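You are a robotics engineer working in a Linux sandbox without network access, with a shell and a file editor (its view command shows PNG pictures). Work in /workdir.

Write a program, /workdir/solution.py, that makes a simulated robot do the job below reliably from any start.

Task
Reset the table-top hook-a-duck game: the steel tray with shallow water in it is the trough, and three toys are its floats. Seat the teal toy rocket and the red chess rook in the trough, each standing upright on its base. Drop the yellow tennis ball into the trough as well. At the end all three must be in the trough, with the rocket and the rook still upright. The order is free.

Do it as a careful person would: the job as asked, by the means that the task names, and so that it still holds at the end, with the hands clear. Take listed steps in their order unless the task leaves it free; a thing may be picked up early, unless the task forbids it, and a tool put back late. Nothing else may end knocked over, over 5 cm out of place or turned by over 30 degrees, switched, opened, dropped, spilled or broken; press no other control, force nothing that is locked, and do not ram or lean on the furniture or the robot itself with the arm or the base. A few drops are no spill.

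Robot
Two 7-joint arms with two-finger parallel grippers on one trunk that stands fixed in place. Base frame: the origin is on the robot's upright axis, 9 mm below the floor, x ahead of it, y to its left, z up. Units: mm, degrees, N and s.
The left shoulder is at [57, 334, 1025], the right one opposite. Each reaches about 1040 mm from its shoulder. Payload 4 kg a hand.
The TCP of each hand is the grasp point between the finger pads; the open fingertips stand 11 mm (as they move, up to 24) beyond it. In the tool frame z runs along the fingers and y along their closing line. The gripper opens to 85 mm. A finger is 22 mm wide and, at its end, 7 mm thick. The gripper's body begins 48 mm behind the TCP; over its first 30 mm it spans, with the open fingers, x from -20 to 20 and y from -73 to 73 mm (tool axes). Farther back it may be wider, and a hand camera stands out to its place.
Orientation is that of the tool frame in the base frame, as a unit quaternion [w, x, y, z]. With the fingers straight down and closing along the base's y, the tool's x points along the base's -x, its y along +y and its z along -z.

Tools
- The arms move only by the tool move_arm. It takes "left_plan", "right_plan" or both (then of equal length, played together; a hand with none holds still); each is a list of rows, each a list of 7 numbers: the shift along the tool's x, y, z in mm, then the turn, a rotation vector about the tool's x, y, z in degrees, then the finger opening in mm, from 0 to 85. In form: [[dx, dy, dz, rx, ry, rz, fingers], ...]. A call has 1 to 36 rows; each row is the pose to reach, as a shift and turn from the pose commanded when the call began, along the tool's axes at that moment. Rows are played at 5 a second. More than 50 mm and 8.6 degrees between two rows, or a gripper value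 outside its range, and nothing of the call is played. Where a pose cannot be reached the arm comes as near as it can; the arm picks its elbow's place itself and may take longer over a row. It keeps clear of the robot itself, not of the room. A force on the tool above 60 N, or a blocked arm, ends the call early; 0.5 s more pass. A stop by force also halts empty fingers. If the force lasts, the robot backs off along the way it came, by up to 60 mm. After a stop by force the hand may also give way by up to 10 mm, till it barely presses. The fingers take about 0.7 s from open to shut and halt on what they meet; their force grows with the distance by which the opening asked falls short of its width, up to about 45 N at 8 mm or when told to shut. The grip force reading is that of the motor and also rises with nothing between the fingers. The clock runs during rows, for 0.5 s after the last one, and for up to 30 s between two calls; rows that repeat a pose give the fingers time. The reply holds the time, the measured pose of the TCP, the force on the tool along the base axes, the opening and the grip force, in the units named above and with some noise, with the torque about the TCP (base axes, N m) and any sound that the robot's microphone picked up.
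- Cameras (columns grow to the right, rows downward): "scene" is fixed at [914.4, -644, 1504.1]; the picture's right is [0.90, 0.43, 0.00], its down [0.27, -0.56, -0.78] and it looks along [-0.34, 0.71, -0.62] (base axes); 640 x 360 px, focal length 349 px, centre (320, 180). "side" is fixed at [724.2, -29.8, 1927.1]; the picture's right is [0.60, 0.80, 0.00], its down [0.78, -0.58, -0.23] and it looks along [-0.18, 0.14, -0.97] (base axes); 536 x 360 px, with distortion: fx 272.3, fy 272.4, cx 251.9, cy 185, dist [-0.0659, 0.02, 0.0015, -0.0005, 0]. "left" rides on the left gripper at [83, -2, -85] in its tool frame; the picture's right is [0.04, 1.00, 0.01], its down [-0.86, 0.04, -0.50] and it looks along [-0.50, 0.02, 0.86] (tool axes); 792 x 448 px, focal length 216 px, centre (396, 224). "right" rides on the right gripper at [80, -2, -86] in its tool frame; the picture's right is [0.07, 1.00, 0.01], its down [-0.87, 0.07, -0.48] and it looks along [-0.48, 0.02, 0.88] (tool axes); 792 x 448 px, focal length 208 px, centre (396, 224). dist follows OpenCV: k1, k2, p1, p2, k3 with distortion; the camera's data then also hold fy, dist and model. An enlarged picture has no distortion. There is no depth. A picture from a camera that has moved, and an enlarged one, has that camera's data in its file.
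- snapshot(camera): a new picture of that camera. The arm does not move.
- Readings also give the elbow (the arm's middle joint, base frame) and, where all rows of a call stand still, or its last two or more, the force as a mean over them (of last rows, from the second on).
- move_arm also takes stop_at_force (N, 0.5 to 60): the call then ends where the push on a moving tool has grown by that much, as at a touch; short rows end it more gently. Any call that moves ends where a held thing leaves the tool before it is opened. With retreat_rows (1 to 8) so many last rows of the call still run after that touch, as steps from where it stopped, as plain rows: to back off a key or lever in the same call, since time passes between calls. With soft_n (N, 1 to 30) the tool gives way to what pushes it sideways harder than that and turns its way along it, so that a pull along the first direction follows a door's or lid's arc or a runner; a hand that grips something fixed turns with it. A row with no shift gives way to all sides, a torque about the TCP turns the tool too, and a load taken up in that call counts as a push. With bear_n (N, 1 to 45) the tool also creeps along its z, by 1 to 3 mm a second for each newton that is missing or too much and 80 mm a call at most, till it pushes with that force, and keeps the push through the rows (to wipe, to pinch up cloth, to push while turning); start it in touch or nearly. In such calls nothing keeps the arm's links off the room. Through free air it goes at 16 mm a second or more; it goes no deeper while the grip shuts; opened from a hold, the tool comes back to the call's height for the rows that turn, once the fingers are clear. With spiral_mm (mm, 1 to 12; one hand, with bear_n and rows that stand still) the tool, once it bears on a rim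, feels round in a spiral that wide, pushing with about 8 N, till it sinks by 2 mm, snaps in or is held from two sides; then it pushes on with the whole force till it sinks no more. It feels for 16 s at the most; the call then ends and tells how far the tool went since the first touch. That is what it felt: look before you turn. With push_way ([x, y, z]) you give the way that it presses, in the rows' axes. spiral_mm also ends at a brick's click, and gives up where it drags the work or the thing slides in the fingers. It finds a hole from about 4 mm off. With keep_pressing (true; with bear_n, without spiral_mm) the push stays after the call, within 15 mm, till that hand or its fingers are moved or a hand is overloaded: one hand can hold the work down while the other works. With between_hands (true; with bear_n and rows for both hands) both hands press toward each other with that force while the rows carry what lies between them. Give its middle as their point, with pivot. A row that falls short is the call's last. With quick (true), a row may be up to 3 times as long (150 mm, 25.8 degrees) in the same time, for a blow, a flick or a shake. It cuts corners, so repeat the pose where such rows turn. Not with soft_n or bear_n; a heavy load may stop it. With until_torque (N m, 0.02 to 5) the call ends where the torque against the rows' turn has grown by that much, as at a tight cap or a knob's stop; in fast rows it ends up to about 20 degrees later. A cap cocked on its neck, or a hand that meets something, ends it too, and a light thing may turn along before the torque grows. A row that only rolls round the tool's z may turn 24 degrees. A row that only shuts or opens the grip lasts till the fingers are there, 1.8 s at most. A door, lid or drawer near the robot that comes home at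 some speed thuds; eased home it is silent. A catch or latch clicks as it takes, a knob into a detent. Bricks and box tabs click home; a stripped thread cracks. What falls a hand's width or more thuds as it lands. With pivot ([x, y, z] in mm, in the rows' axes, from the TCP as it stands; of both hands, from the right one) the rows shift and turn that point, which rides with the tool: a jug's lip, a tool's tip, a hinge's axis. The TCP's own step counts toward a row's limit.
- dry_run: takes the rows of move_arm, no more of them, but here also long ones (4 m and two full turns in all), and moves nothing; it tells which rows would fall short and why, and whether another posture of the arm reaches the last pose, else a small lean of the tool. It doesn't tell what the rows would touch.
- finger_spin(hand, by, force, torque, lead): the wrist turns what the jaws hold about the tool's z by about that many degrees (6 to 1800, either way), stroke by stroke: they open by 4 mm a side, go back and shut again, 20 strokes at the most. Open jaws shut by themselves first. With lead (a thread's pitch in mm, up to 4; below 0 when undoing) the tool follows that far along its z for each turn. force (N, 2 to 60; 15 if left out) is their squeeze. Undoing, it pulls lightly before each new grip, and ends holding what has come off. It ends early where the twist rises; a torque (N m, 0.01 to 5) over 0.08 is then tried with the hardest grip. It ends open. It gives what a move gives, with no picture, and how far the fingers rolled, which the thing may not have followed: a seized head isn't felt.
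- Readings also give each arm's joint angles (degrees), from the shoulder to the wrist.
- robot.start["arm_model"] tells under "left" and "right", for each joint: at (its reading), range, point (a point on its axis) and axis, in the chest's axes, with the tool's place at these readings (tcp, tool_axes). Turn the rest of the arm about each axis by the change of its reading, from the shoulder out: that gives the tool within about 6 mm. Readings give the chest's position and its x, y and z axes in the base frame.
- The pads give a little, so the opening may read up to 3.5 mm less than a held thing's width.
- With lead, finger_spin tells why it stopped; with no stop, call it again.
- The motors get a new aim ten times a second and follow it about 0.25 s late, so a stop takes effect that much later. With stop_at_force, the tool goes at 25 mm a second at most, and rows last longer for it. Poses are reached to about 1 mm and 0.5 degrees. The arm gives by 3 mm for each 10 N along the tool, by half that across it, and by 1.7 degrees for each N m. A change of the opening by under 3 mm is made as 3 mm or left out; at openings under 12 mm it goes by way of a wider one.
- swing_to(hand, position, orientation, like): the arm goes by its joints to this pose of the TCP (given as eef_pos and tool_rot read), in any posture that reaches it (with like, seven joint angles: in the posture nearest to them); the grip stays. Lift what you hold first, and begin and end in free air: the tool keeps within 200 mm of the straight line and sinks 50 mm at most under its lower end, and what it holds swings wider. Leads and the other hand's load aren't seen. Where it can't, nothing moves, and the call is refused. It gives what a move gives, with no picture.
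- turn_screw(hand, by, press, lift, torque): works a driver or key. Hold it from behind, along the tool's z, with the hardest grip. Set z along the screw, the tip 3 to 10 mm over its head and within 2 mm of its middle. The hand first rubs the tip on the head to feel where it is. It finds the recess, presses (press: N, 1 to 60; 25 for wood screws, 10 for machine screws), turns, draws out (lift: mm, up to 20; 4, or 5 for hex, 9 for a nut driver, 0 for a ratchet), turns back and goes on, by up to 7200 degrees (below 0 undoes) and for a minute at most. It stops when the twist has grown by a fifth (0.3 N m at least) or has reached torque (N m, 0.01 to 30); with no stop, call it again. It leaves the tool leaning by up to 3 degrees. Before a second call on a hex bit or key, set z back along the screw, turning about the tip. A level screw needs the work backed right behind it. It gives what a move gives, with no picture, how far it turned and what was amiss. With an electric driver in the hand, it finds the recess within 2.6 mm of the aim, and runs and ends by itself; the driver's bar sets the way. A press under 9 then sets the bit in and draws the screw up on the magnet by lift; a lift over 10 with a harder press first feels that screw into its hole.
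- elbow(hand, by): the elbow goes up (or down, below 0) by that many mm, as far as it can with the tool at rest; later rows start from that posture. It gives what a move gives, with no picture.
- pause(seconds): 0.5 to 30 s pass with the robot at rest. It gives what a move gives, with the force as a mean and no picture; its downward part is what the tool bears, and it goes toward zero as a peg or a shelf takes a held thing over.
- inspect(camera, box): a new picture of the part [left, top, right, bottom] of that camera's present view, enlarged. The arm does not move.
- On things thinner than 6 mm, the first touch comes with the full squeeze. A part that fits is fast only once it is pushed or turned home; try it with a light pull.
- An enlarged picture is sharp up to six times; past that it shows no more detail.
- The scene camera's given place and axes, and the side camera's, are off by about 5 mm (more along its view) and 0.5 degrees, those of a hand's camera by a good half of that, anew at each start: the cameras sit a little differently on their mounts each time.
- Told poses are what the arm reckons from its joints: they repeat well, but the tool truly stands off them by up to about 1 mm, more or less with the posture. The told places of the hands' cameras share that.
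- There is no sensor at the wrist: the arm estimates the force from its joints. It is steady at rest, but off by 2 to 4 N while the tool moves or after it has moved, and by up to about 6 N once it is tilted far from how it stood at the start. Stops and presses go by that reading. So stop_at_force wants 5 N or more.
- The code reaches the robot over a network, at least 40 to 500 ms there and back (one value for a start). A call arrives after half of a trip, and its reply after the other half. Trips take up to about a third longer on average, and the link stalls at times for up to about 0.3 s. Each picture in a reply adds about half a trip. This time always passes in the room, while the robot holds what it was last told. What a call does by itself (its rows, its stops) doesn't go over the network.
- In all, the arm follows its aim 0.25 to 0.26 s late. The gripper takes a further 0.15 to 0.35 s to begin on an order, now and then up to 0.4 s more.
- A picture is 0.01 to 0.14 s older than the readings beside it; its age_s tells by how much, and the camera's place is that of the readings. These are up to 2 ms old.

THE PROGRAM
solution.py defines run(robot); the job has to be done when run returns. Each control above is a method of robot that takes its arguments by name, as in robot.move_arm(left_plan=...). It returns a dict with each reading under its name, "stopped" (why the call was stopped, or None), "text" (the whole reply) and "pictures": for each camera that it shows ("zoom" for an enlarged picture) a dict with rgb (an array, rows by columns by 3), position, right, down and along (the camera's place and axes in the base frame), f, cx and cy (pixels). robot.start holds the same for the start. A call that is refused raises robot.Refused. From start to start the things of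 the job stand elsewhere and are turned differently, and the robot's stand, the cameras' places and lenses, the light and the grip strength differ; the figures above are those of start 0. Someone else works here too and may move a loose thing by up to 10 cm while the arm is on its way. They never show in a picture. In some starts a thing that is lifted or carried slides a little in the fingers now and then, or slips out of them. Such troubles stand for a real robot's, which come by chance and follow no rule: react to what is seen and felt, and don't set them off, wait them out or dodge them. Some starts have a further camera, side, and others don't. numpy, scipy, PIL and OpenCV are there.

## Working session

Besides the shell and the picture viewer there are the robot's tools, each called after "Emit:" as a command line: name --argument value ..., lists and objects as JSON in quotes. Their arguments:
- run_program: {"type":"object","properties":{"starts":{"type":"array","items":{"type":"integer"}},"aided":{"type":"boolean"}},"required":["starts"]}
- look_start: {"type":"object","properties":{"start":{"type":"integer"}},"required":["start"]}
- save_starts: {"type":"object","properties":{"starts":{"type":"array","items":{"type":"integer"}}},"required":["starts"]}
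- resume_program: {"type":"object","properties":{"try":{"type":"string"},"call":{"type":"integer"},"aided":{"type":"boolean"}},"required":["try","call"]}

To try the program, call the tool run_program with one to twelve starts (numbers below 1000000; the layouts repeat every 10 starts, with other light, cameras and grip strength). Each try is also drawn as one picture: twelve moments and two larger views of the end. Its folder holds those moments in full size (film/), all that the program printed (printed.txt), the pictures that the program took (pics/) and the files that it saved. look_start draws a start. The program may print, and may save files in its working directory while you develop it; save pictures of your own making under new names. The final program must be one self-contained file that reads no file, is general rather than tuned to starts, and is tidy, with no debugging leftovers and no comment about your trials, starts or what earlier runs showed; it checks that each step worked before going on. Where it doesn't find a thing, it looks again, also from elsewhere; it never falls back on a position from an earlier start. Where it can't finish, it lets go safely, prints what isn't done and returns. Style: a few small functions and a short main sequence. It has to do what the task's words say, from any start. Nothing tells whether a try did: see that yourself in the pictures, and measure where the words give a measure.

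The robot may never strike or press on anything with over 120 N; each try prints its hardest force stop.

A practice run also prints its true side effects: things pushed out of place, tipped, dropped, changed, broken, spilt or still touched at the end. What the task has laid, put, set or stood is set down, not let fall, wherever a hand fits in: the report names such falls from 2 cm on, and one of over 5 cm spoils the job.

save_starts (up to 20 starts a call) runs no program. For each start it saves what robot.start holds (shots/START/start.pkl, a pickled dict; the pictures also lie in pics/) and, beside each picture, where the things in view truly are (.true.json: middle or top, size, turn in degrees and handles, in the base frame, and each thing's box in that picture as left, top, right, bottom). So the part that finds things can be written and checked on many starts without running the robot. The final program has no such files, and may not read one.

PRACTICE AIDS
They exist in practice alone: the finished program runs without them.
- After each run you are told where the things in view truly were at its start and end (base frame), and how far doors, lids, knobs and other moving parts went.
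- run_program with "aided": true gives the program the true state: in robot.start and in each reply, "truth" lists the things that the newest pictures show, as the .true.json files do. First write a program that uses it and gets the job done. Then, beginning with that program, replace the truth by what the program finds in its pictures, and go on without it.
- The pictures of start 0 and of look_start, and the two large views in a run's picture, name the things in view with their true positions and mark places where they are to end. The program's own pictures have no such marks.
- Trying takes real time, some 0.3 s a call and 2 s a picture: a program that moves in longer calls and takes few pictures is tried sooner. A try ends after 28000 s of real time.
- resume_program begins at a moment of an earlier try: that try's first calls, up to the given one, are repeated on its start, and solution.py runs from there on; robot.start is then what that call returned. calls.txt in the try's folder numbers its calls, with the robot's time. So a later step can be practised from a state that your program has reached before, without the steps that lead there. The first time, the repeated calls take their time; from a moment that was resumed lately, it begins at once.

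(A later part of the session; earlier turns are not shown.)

```bash
cd /workdir; ls dev runs; wc -l dev/*.py; cat dev/a_see.py
```

```text
dev:
a_see.py
ab.py
b_plan.py
build.sh
c_act.py
collect.py
d_debug.py
ds.py
mont.py
p1.py
p2.py
p2b.py
p3.py
sol.py
t2.py
t_cov.py
t_plan.py
t_see.py
t_see2.py

runs:
002_start4
003_start4
004_start6
005_start6
006_start20
006_start21
006_start22
006_start23
006_start24
006_start25
006_start26
006_start27
006_start28
006_start29
007_start34
   427 dev/a_see.py
   717 dev/ab.py
   294 dev/b_plan.py
   362 dev/c_act.py
    54 dev/collect.py
    56 dev/d_debug.py
     8 dev/ds.py
    13 dev/mont.py
    77 dev/p1.py
    54 dev/p2.py
    54 dev/p2b.py
    32 dev/p3.py
  1083 dev/sol.py
     8 dev/t2.py
    28 dev/t_cov.py
    28 dev/t_plan.py
    22 dev/t_see.py
    22 dev/t_see2.py
  3339 total
"""Reset the hook-a-duck game: stand the rook and the rocket in the trough, then add the ball.

The hand cameras survey the table. The pictures give the cameras' mounting errors, a map of
the clutter, the trough and the toys. Each toy is then moved along a clear path, with a fresh
look before it is gripped, before it is lowered and after it is let go. Units: mm and degrees.
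"""
import copy
import itertools
from dataclasses import dataclass, replace
from functools import cached_property

import cv2
import numpy as np
from scipy import ndimage
from scipy.optimize import least_squares, minimize
from scipy.spatial.transform import Rotation, Slerp

SIDES = {"left": 1, "right": -1}
UP = np.array([0.0, 0.0, 1.0])
MAP_CORNER, MAP_CELL, MAP_SHAPE = np.array([400.0, -520.0]), 2.0, (350, 560)
GOOD_MATCH, GOOD_RIM = 0.76, 0.33


# ---------------------------------------------------------------- shapes

def turn(axes, angles):
    return Rotation.from_euler(axes, angles, degrees=True).as_matrix()


def rings(*profile):
    """Points on circles round the z axis, one circle for each (radius, height)."""
    a = np.linspace(0, 2 * np.pi, 16, endpoint=False)
    return np.concatenate([np.c_[r * np.cos(a), r * np.sin(a), np.full(16, z)] for r, z in profile])


@dataclass(frozen=True, eq=False)
class Kind:
    """What a toy looks like. Parts and spheres are in units of its radius and its height."""
    name: str
    hue: float
    hue_range: float
    saturation: float
    radius: float
    height: float
    parts: list        # convex pieces, about the toy's middle
    spheres: list      # (radius, height) of spheres that stand in for it when planning
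    grip_at: float     # height on its axis where the pads take it
    grip_width: float
    grip_depth: float  # mm from the TCP toward the fingertips


FIN = np.array([(r, t, z) for r, z in ((.36, -.46), (1, -.5), (.91, -.26), (.44, -.08)) for t in (-.05, .05)])
ROOK = Kind("rook", 1, 17, .42, 16.5, 56,
            [rings((1, -.5), (1, -.4)), rings((.72, -.4), (.45, .21)), rings((.79, .21), (.79, .45), (.68, .5))],
            [(1, -.35), (.7, 0), (.85, .3)], .3, 1.6, 9)
ROCKET = Kind("rocket", 182, 20, .27, 28, 94,
              [rings((.4, -.41), (.5, -.1), (.49, .11), (.32, .32), (.08, .5))]
              + [FIN @ turn("z", a) for a in (0, 90, 180, 270)],
              [(1, -.38), (.52, -.05), (.52, .12), (.36, .3), (.2, .44)], .04, 1.0, 13)
BALL = Kind("ball", 70, 20, .42, 32.5, 65,
            [rings(*[(np.cos(a), np.sin(a) / 2) for a in np.linspace(-1.4, 1.4, 9)])], [(1, 0)], 0, 2.0, 7)
KINDS = (ROOK, ROCKET, BALL)


@dataclass
class Toy:
    kind: Kind
    middle: np.ndarray
    axes: np.ndarray
    radius: float
    height: float
    match: float = 0.0

    @property
    def lean(self):
        return np.degrees(np.arccos(np.clip(self.axes[2, 2], -1, 1)))

    @property
    def bottom(self):
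        return np.concatenate(self.parts())[:, 2].min()

    @property
    def width(self):
        return self.kind.grip_width * self.radius

    def seen_from(self, pose):
        """The same toy in the frame of this pose."""
        return replace(self, middle=(self.middle - pose[:3, 3]) @ pose[:3, :3], axes=pose[:3, :3].T @ self.axes)

    def resting(self, place, axes):
        """The same toy, turned to these axes, with its lowest point as high as the place."""
        return replace(self, middle=place - UP * replace(self, middle=0 * UP, axes=axes).bottom, axes=axes)

    def parts(self):
        return [self.middle + (p * [self.radius, self.radius, self.height]) @ self.axes.T for p in self.kind.parts]

    def spheres(self):
        radii, heights = np.transpose(self.kind.spheres)
        return np.c_[self.middle + np.outer(heights * self.height, self.axes[:, 2]), radii * self.radius]


@dataclass
class Trough:
    rim: np.ndarray    # middle of the rim
    yaw: float
    half: np.ndarray   # half length and half width
    match: float = 0.0

    def local(self, points):
        return (points - self.rim) @ turn("z", self.yaw)

    def outline(self, share=.82):
        """Points along the four straight sides of the rim, and the sides' directions."""
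        t, one = np.linspace(-share, share, 24), np.ones(24)
        sides = np.array([np.c_[t, one], np.c_[t, -one], np.c_[one, t], np.c_[-one, t]]) * self.half
        axes = turn("z", self.yaw).T
        return self.rim + sides @ axes[:2], axes[[0, 0, 1, 1], None]

    def distance(self, points):
        """Distance to the walls."""
        local = self.local(points)
        out = abs(local[..., :2]) - self.half
        flat = np.linalg.norm(np.maximum(out, 0), axis=-1) - np.minimum(out.max(-1), 0)
        return np.hypot(flat, np.maximum(local[..., 2], 0)) - 2

    def spheres(self, table):
        rim = self.outline(1)[0].reshape(-1, 3)
        return np.array([[x, y, z, 3] for x, y, _ in rim for z in np.arange(self.rim[2], table, -6)])

    def holds(self, toy):
        local = self.local(toy.middle)
        return bool(np.all(abs(local[:2]) < self.half) and local[2] < 0)


# ---------------------------------------------------------------- pictures

def blur(image, sigma):
    return cv2.GaussianBlur(image, (0, 0), sigma)


class View:
    """A picture with its camera's pose."""

    def __init__(self, camera, picture):
        self.camera, self.rgb, self.f = camera, picture["rgb"], picture["f"]
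        self.size = np.array(self.rgb.shape[1::-1])
        self.centre = np.array([picture["cx"], picture["cy"]]) - 0.5
        self.told = np.array(picture["position"]), np.array([picture[k] for k in ("right", "down", "along")])
        self.place, self.axes = self.told

    def correct(self, mount):
        """Apply a mounting error: a shift and a turn in the camera's own axes."""
        place, axes = self.told
        self.place, self.axes = place + mount[:3] @ axes, turn("xyz", mount[3:]) @ axes

    def project(self, points):
        local = (points - self.place) @ self.axes.T
        return self.centre + self.f * local[..., :2] / np.maximum(local[..., 2:], 1.0)

    def sees(self, points):
        pixels = self.project(points)
        return np.all((pixels > 0) & (pixels < self.size - 1), axis=-1)

    def rays(self, pixels):
        rays = np.c_[(pixels - self.centre) / self.f, np.ones(len(pixels))] @ self.axes
        return rays / np.linalg.norm(rays, axis=1, keepdims=True)

    def resample(self, image, corner, column_step, row_step, shape, border=cv2.BORDER_CONSTANT):
        """The image as it falls on a flat grid in the room."""
        lens = np.array([[self.f, 0, self.centre[0]], [0, self.f, self.centre[1]], [0, 0, 1]])
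        to_pixels = lens @ self.axes @ np.c_[column_step, row_step, corner - self.place]
        return cv2.warpPerspective(image, to_pixels, shape[::-1], borderMode=border,
                                   flags=cv2.INTER_LINEAR | cv2.WARP_INVERSE_MAP)

    def on_level(self, image, z, coarse=1, border=cv2.BORDER_CONSTANT):
        cell, shape = MAP_CELL * coarse, tuple(n // coarse for n in MAP_SHAPE)
        return self.resample(image, np.r_[MAP_CORNER, z], [0, cell, 0], [cell, 0, 0], shape, border)

    @cached_property
    def frame(self):
        return np.pad(np.ones(self.size[::-1] - 12, np.float32), 6)

    @cached_property
    def grey(self):
        return blur(np.sqrt(self.rgb.mean(2, dtype=np.float32)), 0.8)

    @cached_property
    def hsv(self):
        """Hue, saturation and value, with the colour cast taken out."""
        pixels = self.rgb[::4, ::4].reshape(-1, 3) + 1.0
        top = pixels.max(1)
        greys = np.r_[pixels[(np.ptp(pixels, axis=1) < .3 * top) & (top > 60) & (top < 250)], [[1, 1, 1]]]
        cast = np.median(greys / greys.mean(1, keepdims=True), axis=0)
        return cv2.cvtColor(blur(np.float32(self.rgb / cast / 255), 0.6), cv2.COLOR_RGB2HSV)

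    def mask(self, kind):
        hue, saturation, value = cv2.split(self.hsv)
        near = abs((hue - kind.hue + 180) % 360 - 180) < kind.hue_range
        return np.float32(near & (saturation > kind.saturation) & (saturation * value > .05))


def ray_gaps(a, b, pixels_a, pixels_b):
    """By how many milliradians the rays through matching pixels miss each other."""
    base = (b.place - a.place) / np.linalg.norm(b.place - a.place)
    rays = b.rays(pixels_b)
    across_a, across_b = np.cross(base, a.rays(pixels_a)), np.cross(base, rays)
    return 1000 * (across_a * rays).sum(1) / np.sqrt((across_a ** 2 + across_b ** 2).sum(1))


def matching_pixels(views):
    sift = cv2.SIFT_create(1200)
    found = [(v, *sift.detectAndCompute(cv2.cvtColor(v.rgb, cv2.COLOR_RGB2GRAY), None)) for v in views]
    for (a, spots_a, looks_a), (b, spots_b, looks_b) in itertools.combinations([f for f in found if len(f[1]) > 8], 2):
        pairs = [(spots_a[m.queryIdx].pt, spots_b[m.trainIdx].pt)
                 for m, other in cv2.BFMatcher().knnMatch(looks_a, looks_b, k=2) if m.distance < .72 * other.distance]
        if len(pairs) >= 8 and np.linalg.norm(a.place - b.place) > 30:
            pixels_a, pixels_b = np.swapaxes(pairs, 0, 1) - 0.25
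            likely = abs(ray_gaps(a, b, pixels_a, pixels_b)) < 40
            yield a, b, pixels_a[likely], pixels_b[likely]


def mounting_errors(views):
    """For each camera, the small shift and turn that makes all the pictures agree."""
    pairs, cameras = list(matching_pixels(views)), sorted({v.camera for v in views})
    usual = np.outer([1 if c in SIDES else 1.8 for c in cameras], [3, 3, 5, .3, .3, .3])

    def misfit(x):
        for view in views:
            view.correct((x.reshape(-1, 6) * usual)[cameras.index(view.camera)])
        return np.concatenate([ray_gaps(*pair) for pair in pairs] + [np.repeat(.3 * x, 100)])

    x = np.zeros(usual.size)
    for tolerance in (5, 1):
        x = least_squares(misfit, x, loss="cauchy", f_scale=tolerance, max_nfev=15).x
    misfit(x)
    return dict(zip(cameras, x.reshape(-1, 6) * usual))


def climb(score, steps, tries):
    """Offsets near zero at which the score is highest, and that score."""
    n = len(steps)
    best = minimize(lambda x: -score(x * steps), np.zeros(n), method="Nelder-Mead",
                    options={"initial_simplex": np.eye(n + 1, n), "maxfev": tries, "xatol": .03, "fatol": 1e-3})
    return best.x * steps, -best.fun


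# ---------------------------------------------------------------- clutter

def agreement(views, z):
    """For each map cell, how well the pictures' detail agrees at this height."""
    total, squares, count = np.zeros((3, *MAP_SHAPE), np.float32)
    for view in views:
        flat, seen = view.on_level(view.grey, z, border=cv2.BORDER_REPLICATE), view.on_level(view.frame, z)
        detail = blur(flat, 0.8) - blur(flat, 2)
        detail *= seen / np.sqrt(blur(detail ** 2, 2.5) + .03 ** 2)
        total += detail
        squares += detail ** 2
        count += seen
    return blur((total ** 2 - squares) / (count * (count - 1) + 14), 2.5)


def height_map(views, table):
    """Height above the table of what stands in each map cell; NaN where nothing shows."""
    levels = np.arange(-60, 380, 4.0)
    scores = np.array([agreement(views, table + level) for level in levels])
    best = scores.max(0)
    patches, count = ndimage.label((scores > .17) & (scores > .6 * best))
    weight = np.bincount(patches.ravel(), np.maximum(scores - .2, 0).ravel(), count + 1)
    solid = (patches > 0) & (weight > 12)[patches]
    top = len(levels) - 1 - solid[::-1].argmax(0)
    near_top = np.arange(len(levels))[:, None, None] >= top - 3
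    return np.where(solid.any(0), levels[(scores * (solid & near_top)).argmax(0)], np.nan)


# ---------------------------------------------------------------- finding the trough

def edge_field(image, faint):
    """Edge directions as complex numbers of doubled angle, so that contrast has no sign."""
    slope = cv2.Sobel(image, cv2.CV_32F, 1, 0) + 1j * cv2.Sobel(image, cv2.CV_32F, 0, 1)
    power = abs(slope) ** 2
    return slope ** 2 / (power + blur(power, 3) + faint ** 2)


def trough_guesses(views, levels, halves):
    """The likeliest level rectangles of these heights and sizes."""
    fields = []
    for z in levels:
        seen = [v.on_level(v.frame, z) for v in views]
        edges = [edge_field(v.on_level(v.grey, z, border=cv2.BORDER_REPLICATE), .8) for v in views]
        fields.append(sum(e * s for e, s in zip(edges, seen)) / (sum(seen) + 1))
    fields = np.array(fields)
    level = abs(fields).argmax(0)
    field = np.take_along_axis(fields, level[None], 0)[0]
    guesses = []
    for yaw, half in itertools.product(range(0, 180, 4), halves):
        cells = np.round(Trough(np.zeros(3), yaw, half).outline()[0][..., :2] / MAP_CELL).astype(int)
        along = blur(np.float32((field * np.exp(2j * np.radians(yaw))).real), 1)
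        score = 0
        for side, sign in zip(cells, (1, 1, -1, -1)):
            kernel = np.zeros((131, 131), np.float32)
            kernel[tuple((side + 65).T)] = sign / len(side)
            score += np.sqrt(np.maximum(cv2.filter2D(along, -1, kernel, borderType=cv2.BORDER_CONSTANT), 0))
        at = np.array(np.unravel_index(score.argmax(), score.shape))
        under = ndimage.map_coordinates(level, (cells.reshape(-1, 2) + at).T, order=0)
        guesses.append(Trough(np.r_[MAP_CORNER + at * MAP_CELL, levels[int(np.median(under))]], yaw, half, score.max()))
    return sorted(guesses, key=lambda g: -g.match)[:4]


def fit_trough(views, guess, resize):
    """Shift the rim till it lies on edges in all the pictures."""
    fields = []
    for view in views:
        shrink = min(1, np.linalg.norm(guess.rim - view.place) / view.f / 1.2)
        small = cv2.resize(view.grey, None, fx=shrink, fy=shrink, interpolation=cv2.INTER_AREA)
        if view.sees(guess.rim):
            fields.append((view, shrink, ndimage.gaussian_filter(edge_field(small, .8), 1)))

    def moved(x):
        x = np.r_[x, 0, 0, 0]
        return Trough(guess.rim + x[[0, 1, 3]], guess.yaw + x[2], guess.half + x[4:6])

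    def score(x):
        points, ways = moved(x).outline()
        sides = np.zeros(4)
        for view, shrink, field in fields:
            pixels = view.project(points)
            way = (view.project(points + ways) - pixels) @ [1, 1j]
            edge = ndimage.map_coordinates(field, np.moveaxis((pixels[..., ::-1] + .5) * shrink - .5, -1, 0), order=1)
            sides -= (edge * np.conj(way / abs(way)) ** 2).real.mean(1) / len(fields)
        return np.sqrt(np.maximum(sides, 0)).mean() ** 2

    x, match = climb(score, np.full(6 if resize else 3, 2.0), 400)
    return replace(moved(x), match=match)


def find_trough(views, table, known=None):
    if known:
        guesses = trough_guesses(views, [known.rim[2]], [known.half])
    else:
        halves = np.outer(np.arange(68, 90, 3), [1, .81])
        guesses = trough_guesses(views, table + np.arange(54, 90, 3), halves)
    return max((fit_trough(views, guess, not known) for guess in guesses), key=lambda t: t.match)


# ---------------------------------------------------------------- finding the toys

def colour_lumps(views, kind, low, high):
    """Middles of the toy-sized lumps of space that most pictures show in the toy's colour."""
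    masks, levels, cell = [v.mask(kind) for v in views], np.arange(low, high, 4.0), 2 * MAP_CELL
    share = np.stack([sum(v.on_level(m, z, 2) for v, m in zip(views, masks))
                      / (sum(v.on_level(v.frame, z, 2) for v in views) + 1) for z in levels], axis=-1)
    core = kind.radius * kind.grip_width / cell / 4
    lump = ndimage.gaussian_filter(share ** 3, core) - 1.5 * ndimage.gaussian_filter(share ** 3, 2.5 * core)
    peaks = np.argwhere((lump == ndimage.maximum_filter(lump, 11)) & (lump > max(.01, .25 * lump.max())))
    return [np.r_[MAP_CORNER, low] + peak * cell for peak in sorted(peaks, key=lambda p: -lump[tuple(p)])[:5]]


class Outlines:
    """Cut-outs of a toy's colour round one place, to compare with its outline in some pose."""
    SIZE = 96

    def __init__(self, views, toy, blockers):
        self.cuts = [self.cut(view, toy, blockers) for view in views if view.sees(toy.middle)]

    def cut(self, view, toy, blockers):
        """Blockers are spheres (x, y, z, radius); what they hide doesn't count against a pose."""
        step, way = (toy.height + 50) / self.SIZE, toy.middle - view.place
        across = np.linalg.svd(way[None])[2][1:] * step
        corner = toy.middle - across.sum(0) * self.SIZE / 2
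        to_cut = np.linalg.inv(np.c_[across.T, corner - view.place])
        mask, seen = (view.resample(image, corner, *across, (self.SIZE, self.SIZE))
                      for image in (view.mask(toy.kind), view.frame))
        seam = cv2.getStructuringElement(cv2.MORPH_ELLIPSE, (9, 9) if toy.kind is BALL else (3, 3))
        mask = cv2.morphologyEx(mask, cv2.MORPH_CLOSE, seam) * seen
        patches = ndimage.label(mask > .3)[0]
        mask *= np.isin(patches, patches[36:60, 36:60]) & (patches > 0)
        for (u, v, depth), radius in zip((blockers[:, :3] - view.place) @ to_cut.T, blockers[:, 3]):
            if .5 < depth < 1:
                cv2.circle(seen, (int(u / depth), int(v / depth)), int(radius / depth / step) + 2, 0, -1)
        return view.place, to_cut, mask, np.maximum(seen, mask)

    def overlaps(self, toy):
        parts, overlaps = toy.parts(), []
        for place, to_cut, mask, seen in self.cuts:
            drawn = np.zeros((3 * self.SIZE, 3 * self.SIZE), np.uint8)
            for part in parts:
                p = (part - place) @ to_cut.T
                cv2.fillConvexPoly(drawn, cv2.convexHull(np.int32(48 * p[:, :2] / p[:, 2:] + 16)), 255, shift=4)
            drawn = cv2.resize(drawn, mask.shape, interpolation=cv2.INTER_AREA) * seen / 255
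            overlaps.append(np.minimum(drawn, mask).sum() / (np.maximum(drawn, mask).sum() + 1))
        return np.array(overlaps)

    def fit(self, toy, tilt=False, resize=False, tries=250):
        """The pose near the toy's that fits best. Its match is that of the better half of the pictures."""
        solid = toy.kind is not BALL
        steps = np.array([4, 4, 4, 20 * (toy.kind is ROCKET), *[10 * (tilt and solid)] * 2, .06 * resize,
                          .06 * (resize and solid)])

        def moved(x):
            full = np.zeros(8)
            full[steps > 0] = x
            wider, taller = 1 + np.clip([full[6], full[6] + full[7]], -.2, .2)
            return Toy(toy.kind, toy.middle + full[:3], toy.axes @ turn("zxy", full[3:6]),
                       toy.radius * wider, toy.height * taller)

        if len(self.cuts) < 2:
            return replace(toy, match=0.0)
        best = moved(climb(lambda x: np.mean(self.overlaps(moved(x)) ** 2), steps[steps > 0], tries)[0])
        return replace(best, match=np.sort(self.overlaps(best))[-max(2, len(self.cuts) // 2):].mean())


def fit_any_pose(views, toy, blockers, resize=False):
    """Fit the toy near its place, whether it stands or lies."""
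    outlines = Outlines(views, toy, blockers)
    poses = [turn("z", 0), turn("z", 45)]
    if toy.kind is not BALL:
        poses += [turn("x", 180)] + [turn("zyz", [45, 95, heading]) for heading in range(0, 360, 45)]
    rough = sorted((outlines.fit(replace(toy, axes=axes), tries=60) for axes in poses), key=lambda t: -t.match)
    return max((outlines.fit(t, True, resize, 500) for t in rough[:3]), key=lambda t: t.match)


def find_toy(views, kind, low, high, blockers, known=None):
    """The toy, with its middle between these heights, or None."""
    size = (known.radius, known.height) if known else (kind.radius, kind.height)
    fits = [fit_any_pose(views, Toy(kind, middle, np.eye(3), *size), blockers, not known)
            for middle in colour_lumps(views, kind, low, high)]
    return max((toy for toy in fits if toy.match > GOOD_MATCH), key=lambda toy: toy.match, default=None)
```

```bash
cd /workdir; cat dev/b_plan.py
```

```text
# ---------------------------------------------------------------- the arm

UPPER_ARM, FOREARM, WRIST_TO_TCP, FULL_REACH = 421.0, 314.0, 309.5, 722.0
BLOCKED = 2.0  # a pose or plan that costs this much touches something or is out of reach


def pose_at(places, axes):
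    """4 x 4 poses from places and axes."""
    shape = np.broadcast_shapes(np.shape(places)[:-1], np.shape(axes)[:-2])
    poses = np.tile(np.eye(4), (*shape, 1, 1))
    poses[..., :3, :3], poses[..., :3, 3] = axes, places
    return poses


def raised(poses, by):
    return pose_at(poses[..., :3, 3] + by * UP, poses[..., :3, :3])


def pointing(yaw, tilt):
    """Tool axes with the camera toward the yaw and the fingers tilted that way from straight down."""
    yaw, tilt = np.broadcast_arrays(yaw, tilt)
    return turn("xyz", np.c_[np.full(yaw.size, 180), -tilt.ravel(), yaw.ravel()]).reshape(*yaw.shape, 3, 3)


def shoulder(hand):
    return np.array([57.0, 334.0 * SIDES[hand], 1025.0])


def wrist_offset(hand, poses):
    return poses[..., :3, 3] - WRIST_TO_TCP * poses[..., :3, 2] - shoulder(hand)


def unit(vectors):
    return vectors / (np.linalg.norm(vectors, axis=-1, keepdims=True) + 1e-9)


def angle(a, b):
    return np.degrees(np.arccos(np.clip((unit(a) * unit(b)).sum(-1), -1, 1)))


def beyond(value, easy, limit):
    """A cost that is 0 up to an easy value and 1 at the limit."""
    return np.maximum((value - easy) / (limit - easy), 0) ** 2


def hand_spheres(opening):
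    """Spheres (x, y, z, radius) that cover the fingers, gripper, camera and wrist, in the tool frame."""
    y = opening / 2
    tip = np.sqrt(57.15 ** 2 - (y - 4.9) ** 2) - 32
    knuckle, crank = np.array([y + 24, tip - 52]), np.array([55 + y / 6, -63 - .56 * y])
    finger = [(x, y + 3.5, tip - back, 4.5) for x in (2, 7) for back in (4, 13, 22, 31)]
    finger += [(5, y + 11, tip - 42, 9), (14, y + 8, tip - 45, 6.5), (13, y / 2 + 10, tip / 2 - 61, 8)]
    finger += [(6, *(knuckle + t * (crank - knuckle)), 8.5) for t in (0, .33, .67, 1)]
    body = [(0, side, -72, 22) for side in (-22, 0, 22)] + [(66, side, -160, 27) for side in (-26, 26)]
    body += [(0, 0, z, 51) for z in range(-120, -311, -38)] + [(88, 0, -98, 26)]
    return np.concatenate([np.multiply(finger, [a, b, 1, 1]) for a in (1, -1) for b in (1, -1)] + [body])


def placed(poses, spheres):
    middles = spheres[:, :3] @ np.swapaxes(poses[..., :3, :3], -1, -2) + poses[..., None, :3, 3]
    return np.concatenate([middles, np.broadcast_to(spheres[:, 3:], (*middles.shape[:-1], 1))], axis=-1)


def arm_posture(hand, poses):
    """With the elbow up: how strained the joints are, and spheres that cover the arm."""
    wrist = wrist_offset(hand, poses)
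    reach, way = np.linalg.norm(wrist, axis=-1, keepdims=True), unit(wrist)
    along = np.minimum((reach ** 2 + UPPER_ARM ** 2 - FOREARM ** 2) / (2 * reach), UPPER_ARM - 1)
    elbow = along * way + np.sqrt(UPPER_ARM ** 2 - along ** 2) * unit(UP - way * way[..., 2:])
    forearm = wrist - elbow
    hinge, bend = np.cross(forearm, poses[..., :3, 2]), angle(forearm, poses[..., :3, 2])
    elbow_out = (elbow * unit(wrist * [1, 1, 0])).sum(-1)
    strain = (.3 * beyond(reach[..., 0], 690, FULL_REACH) + beyond(reach[..., 0], FULL_REACH, 729)
              + beyond(bend, 104, 113) + .5 * beyond(bend, 28, 8) + .3 * beyond(elbow_out, 70, 0)
              + beyond(angle(hinge, np.cross(elbow, forearm)), 80, 140)
              + beyond(angle(hinge, -poses[..., :3, 1]), 115, 150))
    middles = [elbow * t for t in (.7, .85)] + [elbow + forearm * t for t in np.linspace(0, .85, 6)]
    return strain, np.insert(np.stack(middles, -2) + shoulder(hand), 3, 55, axis=-1)


def lean_and_spin(hand, pose, last_joint=0.0):
    """The tool's orientation as three angles that can be blended without overwinding the wrist."""
    lean = unit(np.cross(-UP, pose[:3, 2])) * angle(-UP, pose[:3, 2])
    x, y, _ = Rotation.from_rotvec(-lean, degrees=True).apply(pose[:3, 0].copy())
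    wrist = wrist_offset(hand, pose)
    near = np.degrees(np.arctan2(wrist[1], wrist[0])) - SIDES[hand] * last_joint
    return np.r_[lean[:2], near + (np.degrees(np.arctan2(y, x)) - near + 180) % 360 - 180]


def path_through(hand, corners, steps=10):
    """Poses along straight legs between corners (place, lean, spin), drawn in to stay within reach."""
    points = np.concatenate([np.linspace(a, b, steps + 1)[1:] for a, b in zip(corners, corners[1:])])
    leans = Rotation.from_rotvec(points[:, 3:] * [1, 1, 0], degrees=True).as_matrix()
    poses = pose_at(points[:, :3], leans @ pointing(points[:, 5], 0))
    wrist = wrist_offset(hand, poses[:-1])
    room = np.sqrt(np.maximum(FULL_REACH ** 2 - wrist[:, 2] ** 2, 1))
    poses[:-1, :2, 3] -= unit(wrist[:, :2]) * np.maximum(np.hypot(*wrist.T[:2]) - room, 0)[:, None]
    return poses


# ---------------------------------------------------------------- planning

HOVER = 95.0       # hands come and go straight down and up over this height
FLOOR = 3.0        # thickness of the trough's floor
BALL_DROPS = (0, 7, 14)  # the ball may fall this far where the knuckles don't fit between the walls
PITCHES = np.arange(-40, 81, 5)
YAWS = np.arange(-180, 180, 7.5)
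BERTHS = {ROOK: (.56, -.52), ROCKET: (.44, .36), BALL: (-.43, 0)}  # in half lengths and half widths


class World:
    """What is known of the table: its height, the clutter, the trough and the toys."""

    def __init__(self, table, heights, trough, toys):
        self.table, self.trough, self.toys = table, trough, toys
        cells = np.moveaxis(np.indices(MAP_SHAPE), 0, -1) * MAP_CELL + MAP_CORNER
        self.top = cv2.convexHull(np.float32(cells[ndimage.binary_opening(abs(heights) < 5, iterations=2)]))
        heights = np.where(heights > 8, heights, 0)
        over_trough = np.all(abs(trough.local(np.dstack([cells, heights]))[..., :2]) < trough.half + 16, axis=-1)
        heights[over_trough] = 0
        for toy in toys.values():
            for *middle, _, radius in toy.spheres():
                heights[np.linalg.norm(cells - middle, axis=-1) < radius + 12] = 0
        # Of a tall thing only the middle of its top may have shown.
        disc = cv2.getStructuringElement(cv2.MORPH_ELLIPSE, (15, 15))
        self.heights = np.maximum(heights, cv2.dilate(heights * (heights > 85), disc))
        self.gaps = np.float32(ndimage.distance_transform_edt(
            self.heights[::2, ::2, None] <= np.arange(0, 520, 4), sampling=4))

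    def blockers(self, kind):
        return np.concatenate([self.trough.spheres(self.table), self.other_toys(kind)])

    def other_toys(self, kind):
        return np.concatenate([t.spheres() for k, t in self.toys.items() if k is not kind] + [np.zeros((0, 4))])

    def clutter_gap(self, points):
        cell = np.round((points - np.r_[MAP_CORNER, self.table]) / 4).astype(int)
        inside = np.clip(cell, 0, np.array(self.gaps.shape) - 1)
        return np.hypot(self.gaps[tuple(np.moveaxis(inside, -1, 0))], 4 * np.linalg.norm(cell - inside, axis=-1))

    def crowding(self, spheres, kind, floor=True):
        """0 where the spheres have ample room and 1 where they touch anything but this kind of toy."""
        points, radii = spheres[..., :3], spheres[..., 3]
        height = points[..., 2] - self.table
        ample = np.clip(.3 * height, 10, 50)
        gap = self.trough.distance(points)
        for *middle, radius in self.other_toys(kind):
            gap = np.minimum(gap, np.linalg.norm(points - middle, axis=-1) - radius)
        clutter = beyond(self.clutter_gap(points) - radii, ample, 0) * np.clip(height / 70, .3, 2)
        return np.max([clutter, 1.5 * beyond(gap - radii, 9, 0), floor * beyond(height - radii, 2.5, -.5)], axis=(0, -1))

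    def cost(self, hand, poses, spheres, kind, lifts=(0,)):
        """How tight or strained each pose is, at the worst of these heights over it."""
        worst = np.zeros(poses.shape[:-2])
        for lift in lifts:
            strain, arm = arm_posture(hand, raised(poses, lift))
            open_ = np.maximum(worst, strain) < 2 * BLOCKED
            body = np.concatenate([placed(raised(poses[open_], lift), spheres), arm[open_]], axis=-2)
            strain[open_] += self.crowding(body, kind)
            worst = np.maximum(worst, strain)
        return worst

    def is_done(self, kind):
        toy = self.toys.get(kind)
        if toy is None or not self.trough.holds(toy):
            return False
        return kind is BALL or (toy.lean < 8 and toy.bottom < self.table + FLOOR + 8)


@dataclass
class Plan:
    cost: float
    hand: str
    grasp: tuple  # index into grasps(toy)
    goal: Toy


def grasps(toy):
    """Tool poses that close across the toy's axis, by pitch to that axis and yaw round it."""
    axes = toy.axes @ pointing(YAWS, PITCHES[:, None])
    point = toy.middle + toy.axes[:, 2] * toy.kind.grip_at * toy.height
    poses = pose_at(point - toy.kind.grip_depth * axes[..., 2], axes)
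    hand = placed(poses, hand_spheres(toy.width))
    return raised(poses, np.clip(toy.bottom + 2.5 - (hand[..., 2] - hand[..., 3]).min(-1), 0, 9)[..., None])


def opening_for(toy, spare):
    return min(85.0, toy.width + spare)


def trough_goals(world, toy, mirror, count):
    """The roomiest places for the upright toy near its berth in the trough, with their costs."""
    trough = world.trough
    berths = {kind: np.multiply(BERTHS[kind], mirror) * trough.half for kind in KINDS}
    spots = berths[toy.kind] + np.array(list(itertools.product(range(-120, 121, 4), repeat=2)))
    spots = spots[np.all(abs(spots) < trough.half - toy.radius, axis=1)]
    places = (trough.rim + spots @ turn("z", trough.yaw).T[:2]) * [1, 1, 0] + (world.table + FLOOR) * UP
    spheres = placed(pose_at(places, np.eye(3)), toy.resting(0 * UP, np.eye(3)).spheres())
    costs = world.crowding(spheres, toy.kind, floor=False) + np.linalg.norm(spots - berths[toy.kind], axis=1) / 200
    for kind, other in world.toys.items():
        if kind is not toy.kind and not trough.holds(other):
            costs += beyond(np.linalg.norm(spots - berths[kind], axis=1) - toy.radius - other.radius, 8, -2)
    return [(costs[i] + drop / 60, toy.resting(places[i] + drop * UP, np.eye(3)))
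            for i in np.argsort(costs)[:count] for drop in (BALL_DROPS if toy.kind is BALL else [0])]


def table_goals(world, toy, axes):
    """Free places on the table where either hand can take the toy up again."""
    places = np.array([(x, y, world.table) for x in range(520, 800, 30) for y in range(-270, 280, 30)])
    inside = np.array([cv2.pointPolygonTest(world.top, (x, y), True) for x, y, _ in places])
    room = np.minimum(world.clutter_gap(places + 6 * UP), world.trough.distance(places))
    for *middle, radius in world.other_toys(toy.kind):
        room = np.minimum(room, np.linalg.norm(places - middle, axis=1) - radius)
    costs = (beyond(inside, 75, 40) + beyond(room, 90, toy.height / 2)
             + 9 * np.all(abs(world.trough.local(places)[:, :2]) < world.trough.half, axis=1)
             + np.linalg.norm(places[:, :2] - [600, 0], axis=1) / 800)
    return [(costs[i], toy.resting(places[i], axes)) for i in np.argsort(costs)[:12]]


def put_costs(world, hand, goals):
    """For each goal and each grasp, the cost of setting the toy down there."""
    toy = goals[0][1]
    costs = np.array([extra + world.cost(hand, grasps(goal), hand_spheres(opening_for(toy, 12)), toy.kind, (0, 30, HOVER))
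                      for extra, goal in goals]) + (PITCHES[:, None] / 120) ** 2
    free = (1, 2) if toy.kind is BALL else (2,) if toy.lean < 1 else ()
    return np.broadcast_to(costs.min(free, keepdims=True), costs.shape)


def plan_move(world, toy, mirror, detours=True):
    """The best hand, grasp and goal: into the trough, or else first to a better pose on the table."""
    spheres = hand_spheres(opening_for(toy, 24))
    picks = {hand: world.cost(hand, grasps(toy), spheres, toy.kind, (0, 30, HOVER)) + (PITCHES[:, None] / 200) ** 2
             for hand in SIDES}

    def plans(goals, extra):
        for hand, pick in picks.items():
            puts = put_costs(world, hand, goals)
            goal, *grasp = np.unravel_index((pick + puts).argmin(), puts.shape)
            yield Plan((pick + puts).min() + extra, hand, tuple(grasp), goals[goal][1]), puts.min()

    options = list(plans(trough_goals(world, toy, mirror, 5), 0))
    later = min(put for _, put in options) + .7
    if detours and min(plan.cost for plan, _ in options) > later + min(pick.min() for pick in picks.values()):
        options += plans(table_goals(world, toy, np.eye(3)), later + (toy.kind is BALL))
        if toy.lean > 30:
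            head_to_robot = turn("z", 180 - np.degrees(np.arctan2(toy.axes[1, 2], toy.axes[0, 2])))
            options += plans(table_goals(world, toy, head_to_robot @ toy.axes), later + 1.2)
    return min((plan for plan, _ in options), key=lambda plan: plan.cost)


def choose_mirror(world):
    """Which way round the three berths are easiest to fill."""
    def total(mirror):
        ahead, cost = copy.copy(world), 0.0
        for kind in [k for k in KINDS if k in world.toys]:
            plan = plan_move(ahead, world.toys[kind], mirror, detours=False)
            ahead.toys, cost = {**ahead.toys, kind: plan.goal}, cost + plan.cost
        return cost

    return min(itertools.product((1, -1), repeat=2), key=total)


def put_pose(world, hand, held, goals, near):
    """The best tool pose that sets the held toy (given in the tool frame) on a goal, and its cost."""
    if held.kind is BALL:
        axes = pointing(YAWS, PITCHES[:, None]).reshape(-1, 3, 3)
    else:
        spins = np.arange(0, 360, 3) if goals[0][1].lean < 1 else np.arange(-30, 31, 3)
        axes = turn("z", spins[:, None]) @ goals[0][1].axes @ held.axes.T
    poses = np.array([pose_at(goal.middle - axes @ held.middle, axes) for _, goal in goals])
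    costs = world.cost(hand, poses, hand_spheres(opening_for(held, 12)), held.kind, (0, 30, HOVER))
    costs += np.array([[extra] for extra, _ in goals]) + (angle(axes[..., 2], -UP) / 120) ** 2
    best = np.unravel_index((costs + angle(axes[..., 0], near[:3, 0]) / 2000).argmin(), costs.shape)
    return poses[best], costs[best]


def route(world, hand, start, end, spheres, kind):
    """A short, roomy path between two corners, tried over many pairs of corners in between."""
    dice, length = np.random.default_rng(0), np.linalg.norm(end[:3] - start[:3])
    options = [[start, (2 * start + end) / 3, (start + 2 * end) / 3, end]]
    for _ in range(400):
        ends, wide = np.array([start, end]), dice.uniform() ** 2
        ends[:, 2] = np.maximum(ends[:, 2], world.table + dice.uniform(140, 470))
        ends[:, :2] += dice.normal(0, 130 * wide, (2, 2))
        ends[:, 3:] = start[3:] + np.outer(np.sort(dice.beta(.4, .4, 2)), end[3:] - start[3:])
        options.append([start, *ends, end])
    paths = np.array([path_through(hand, corners) for corners in options])
    places = np.insert(paths[..., :3, 3], 0, start[:3], axis=1)
    detour = np.linalg.norm(np.diff(places, axis=1), axis=-1).sum(1) - length
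    costs = world.cost(hand, paths, spheres, kind)
    best = np.argmin(costs.max(1) + 2 * costs.mean(1) + detour / 1500)
    return paths[best], costs[best].max()
```

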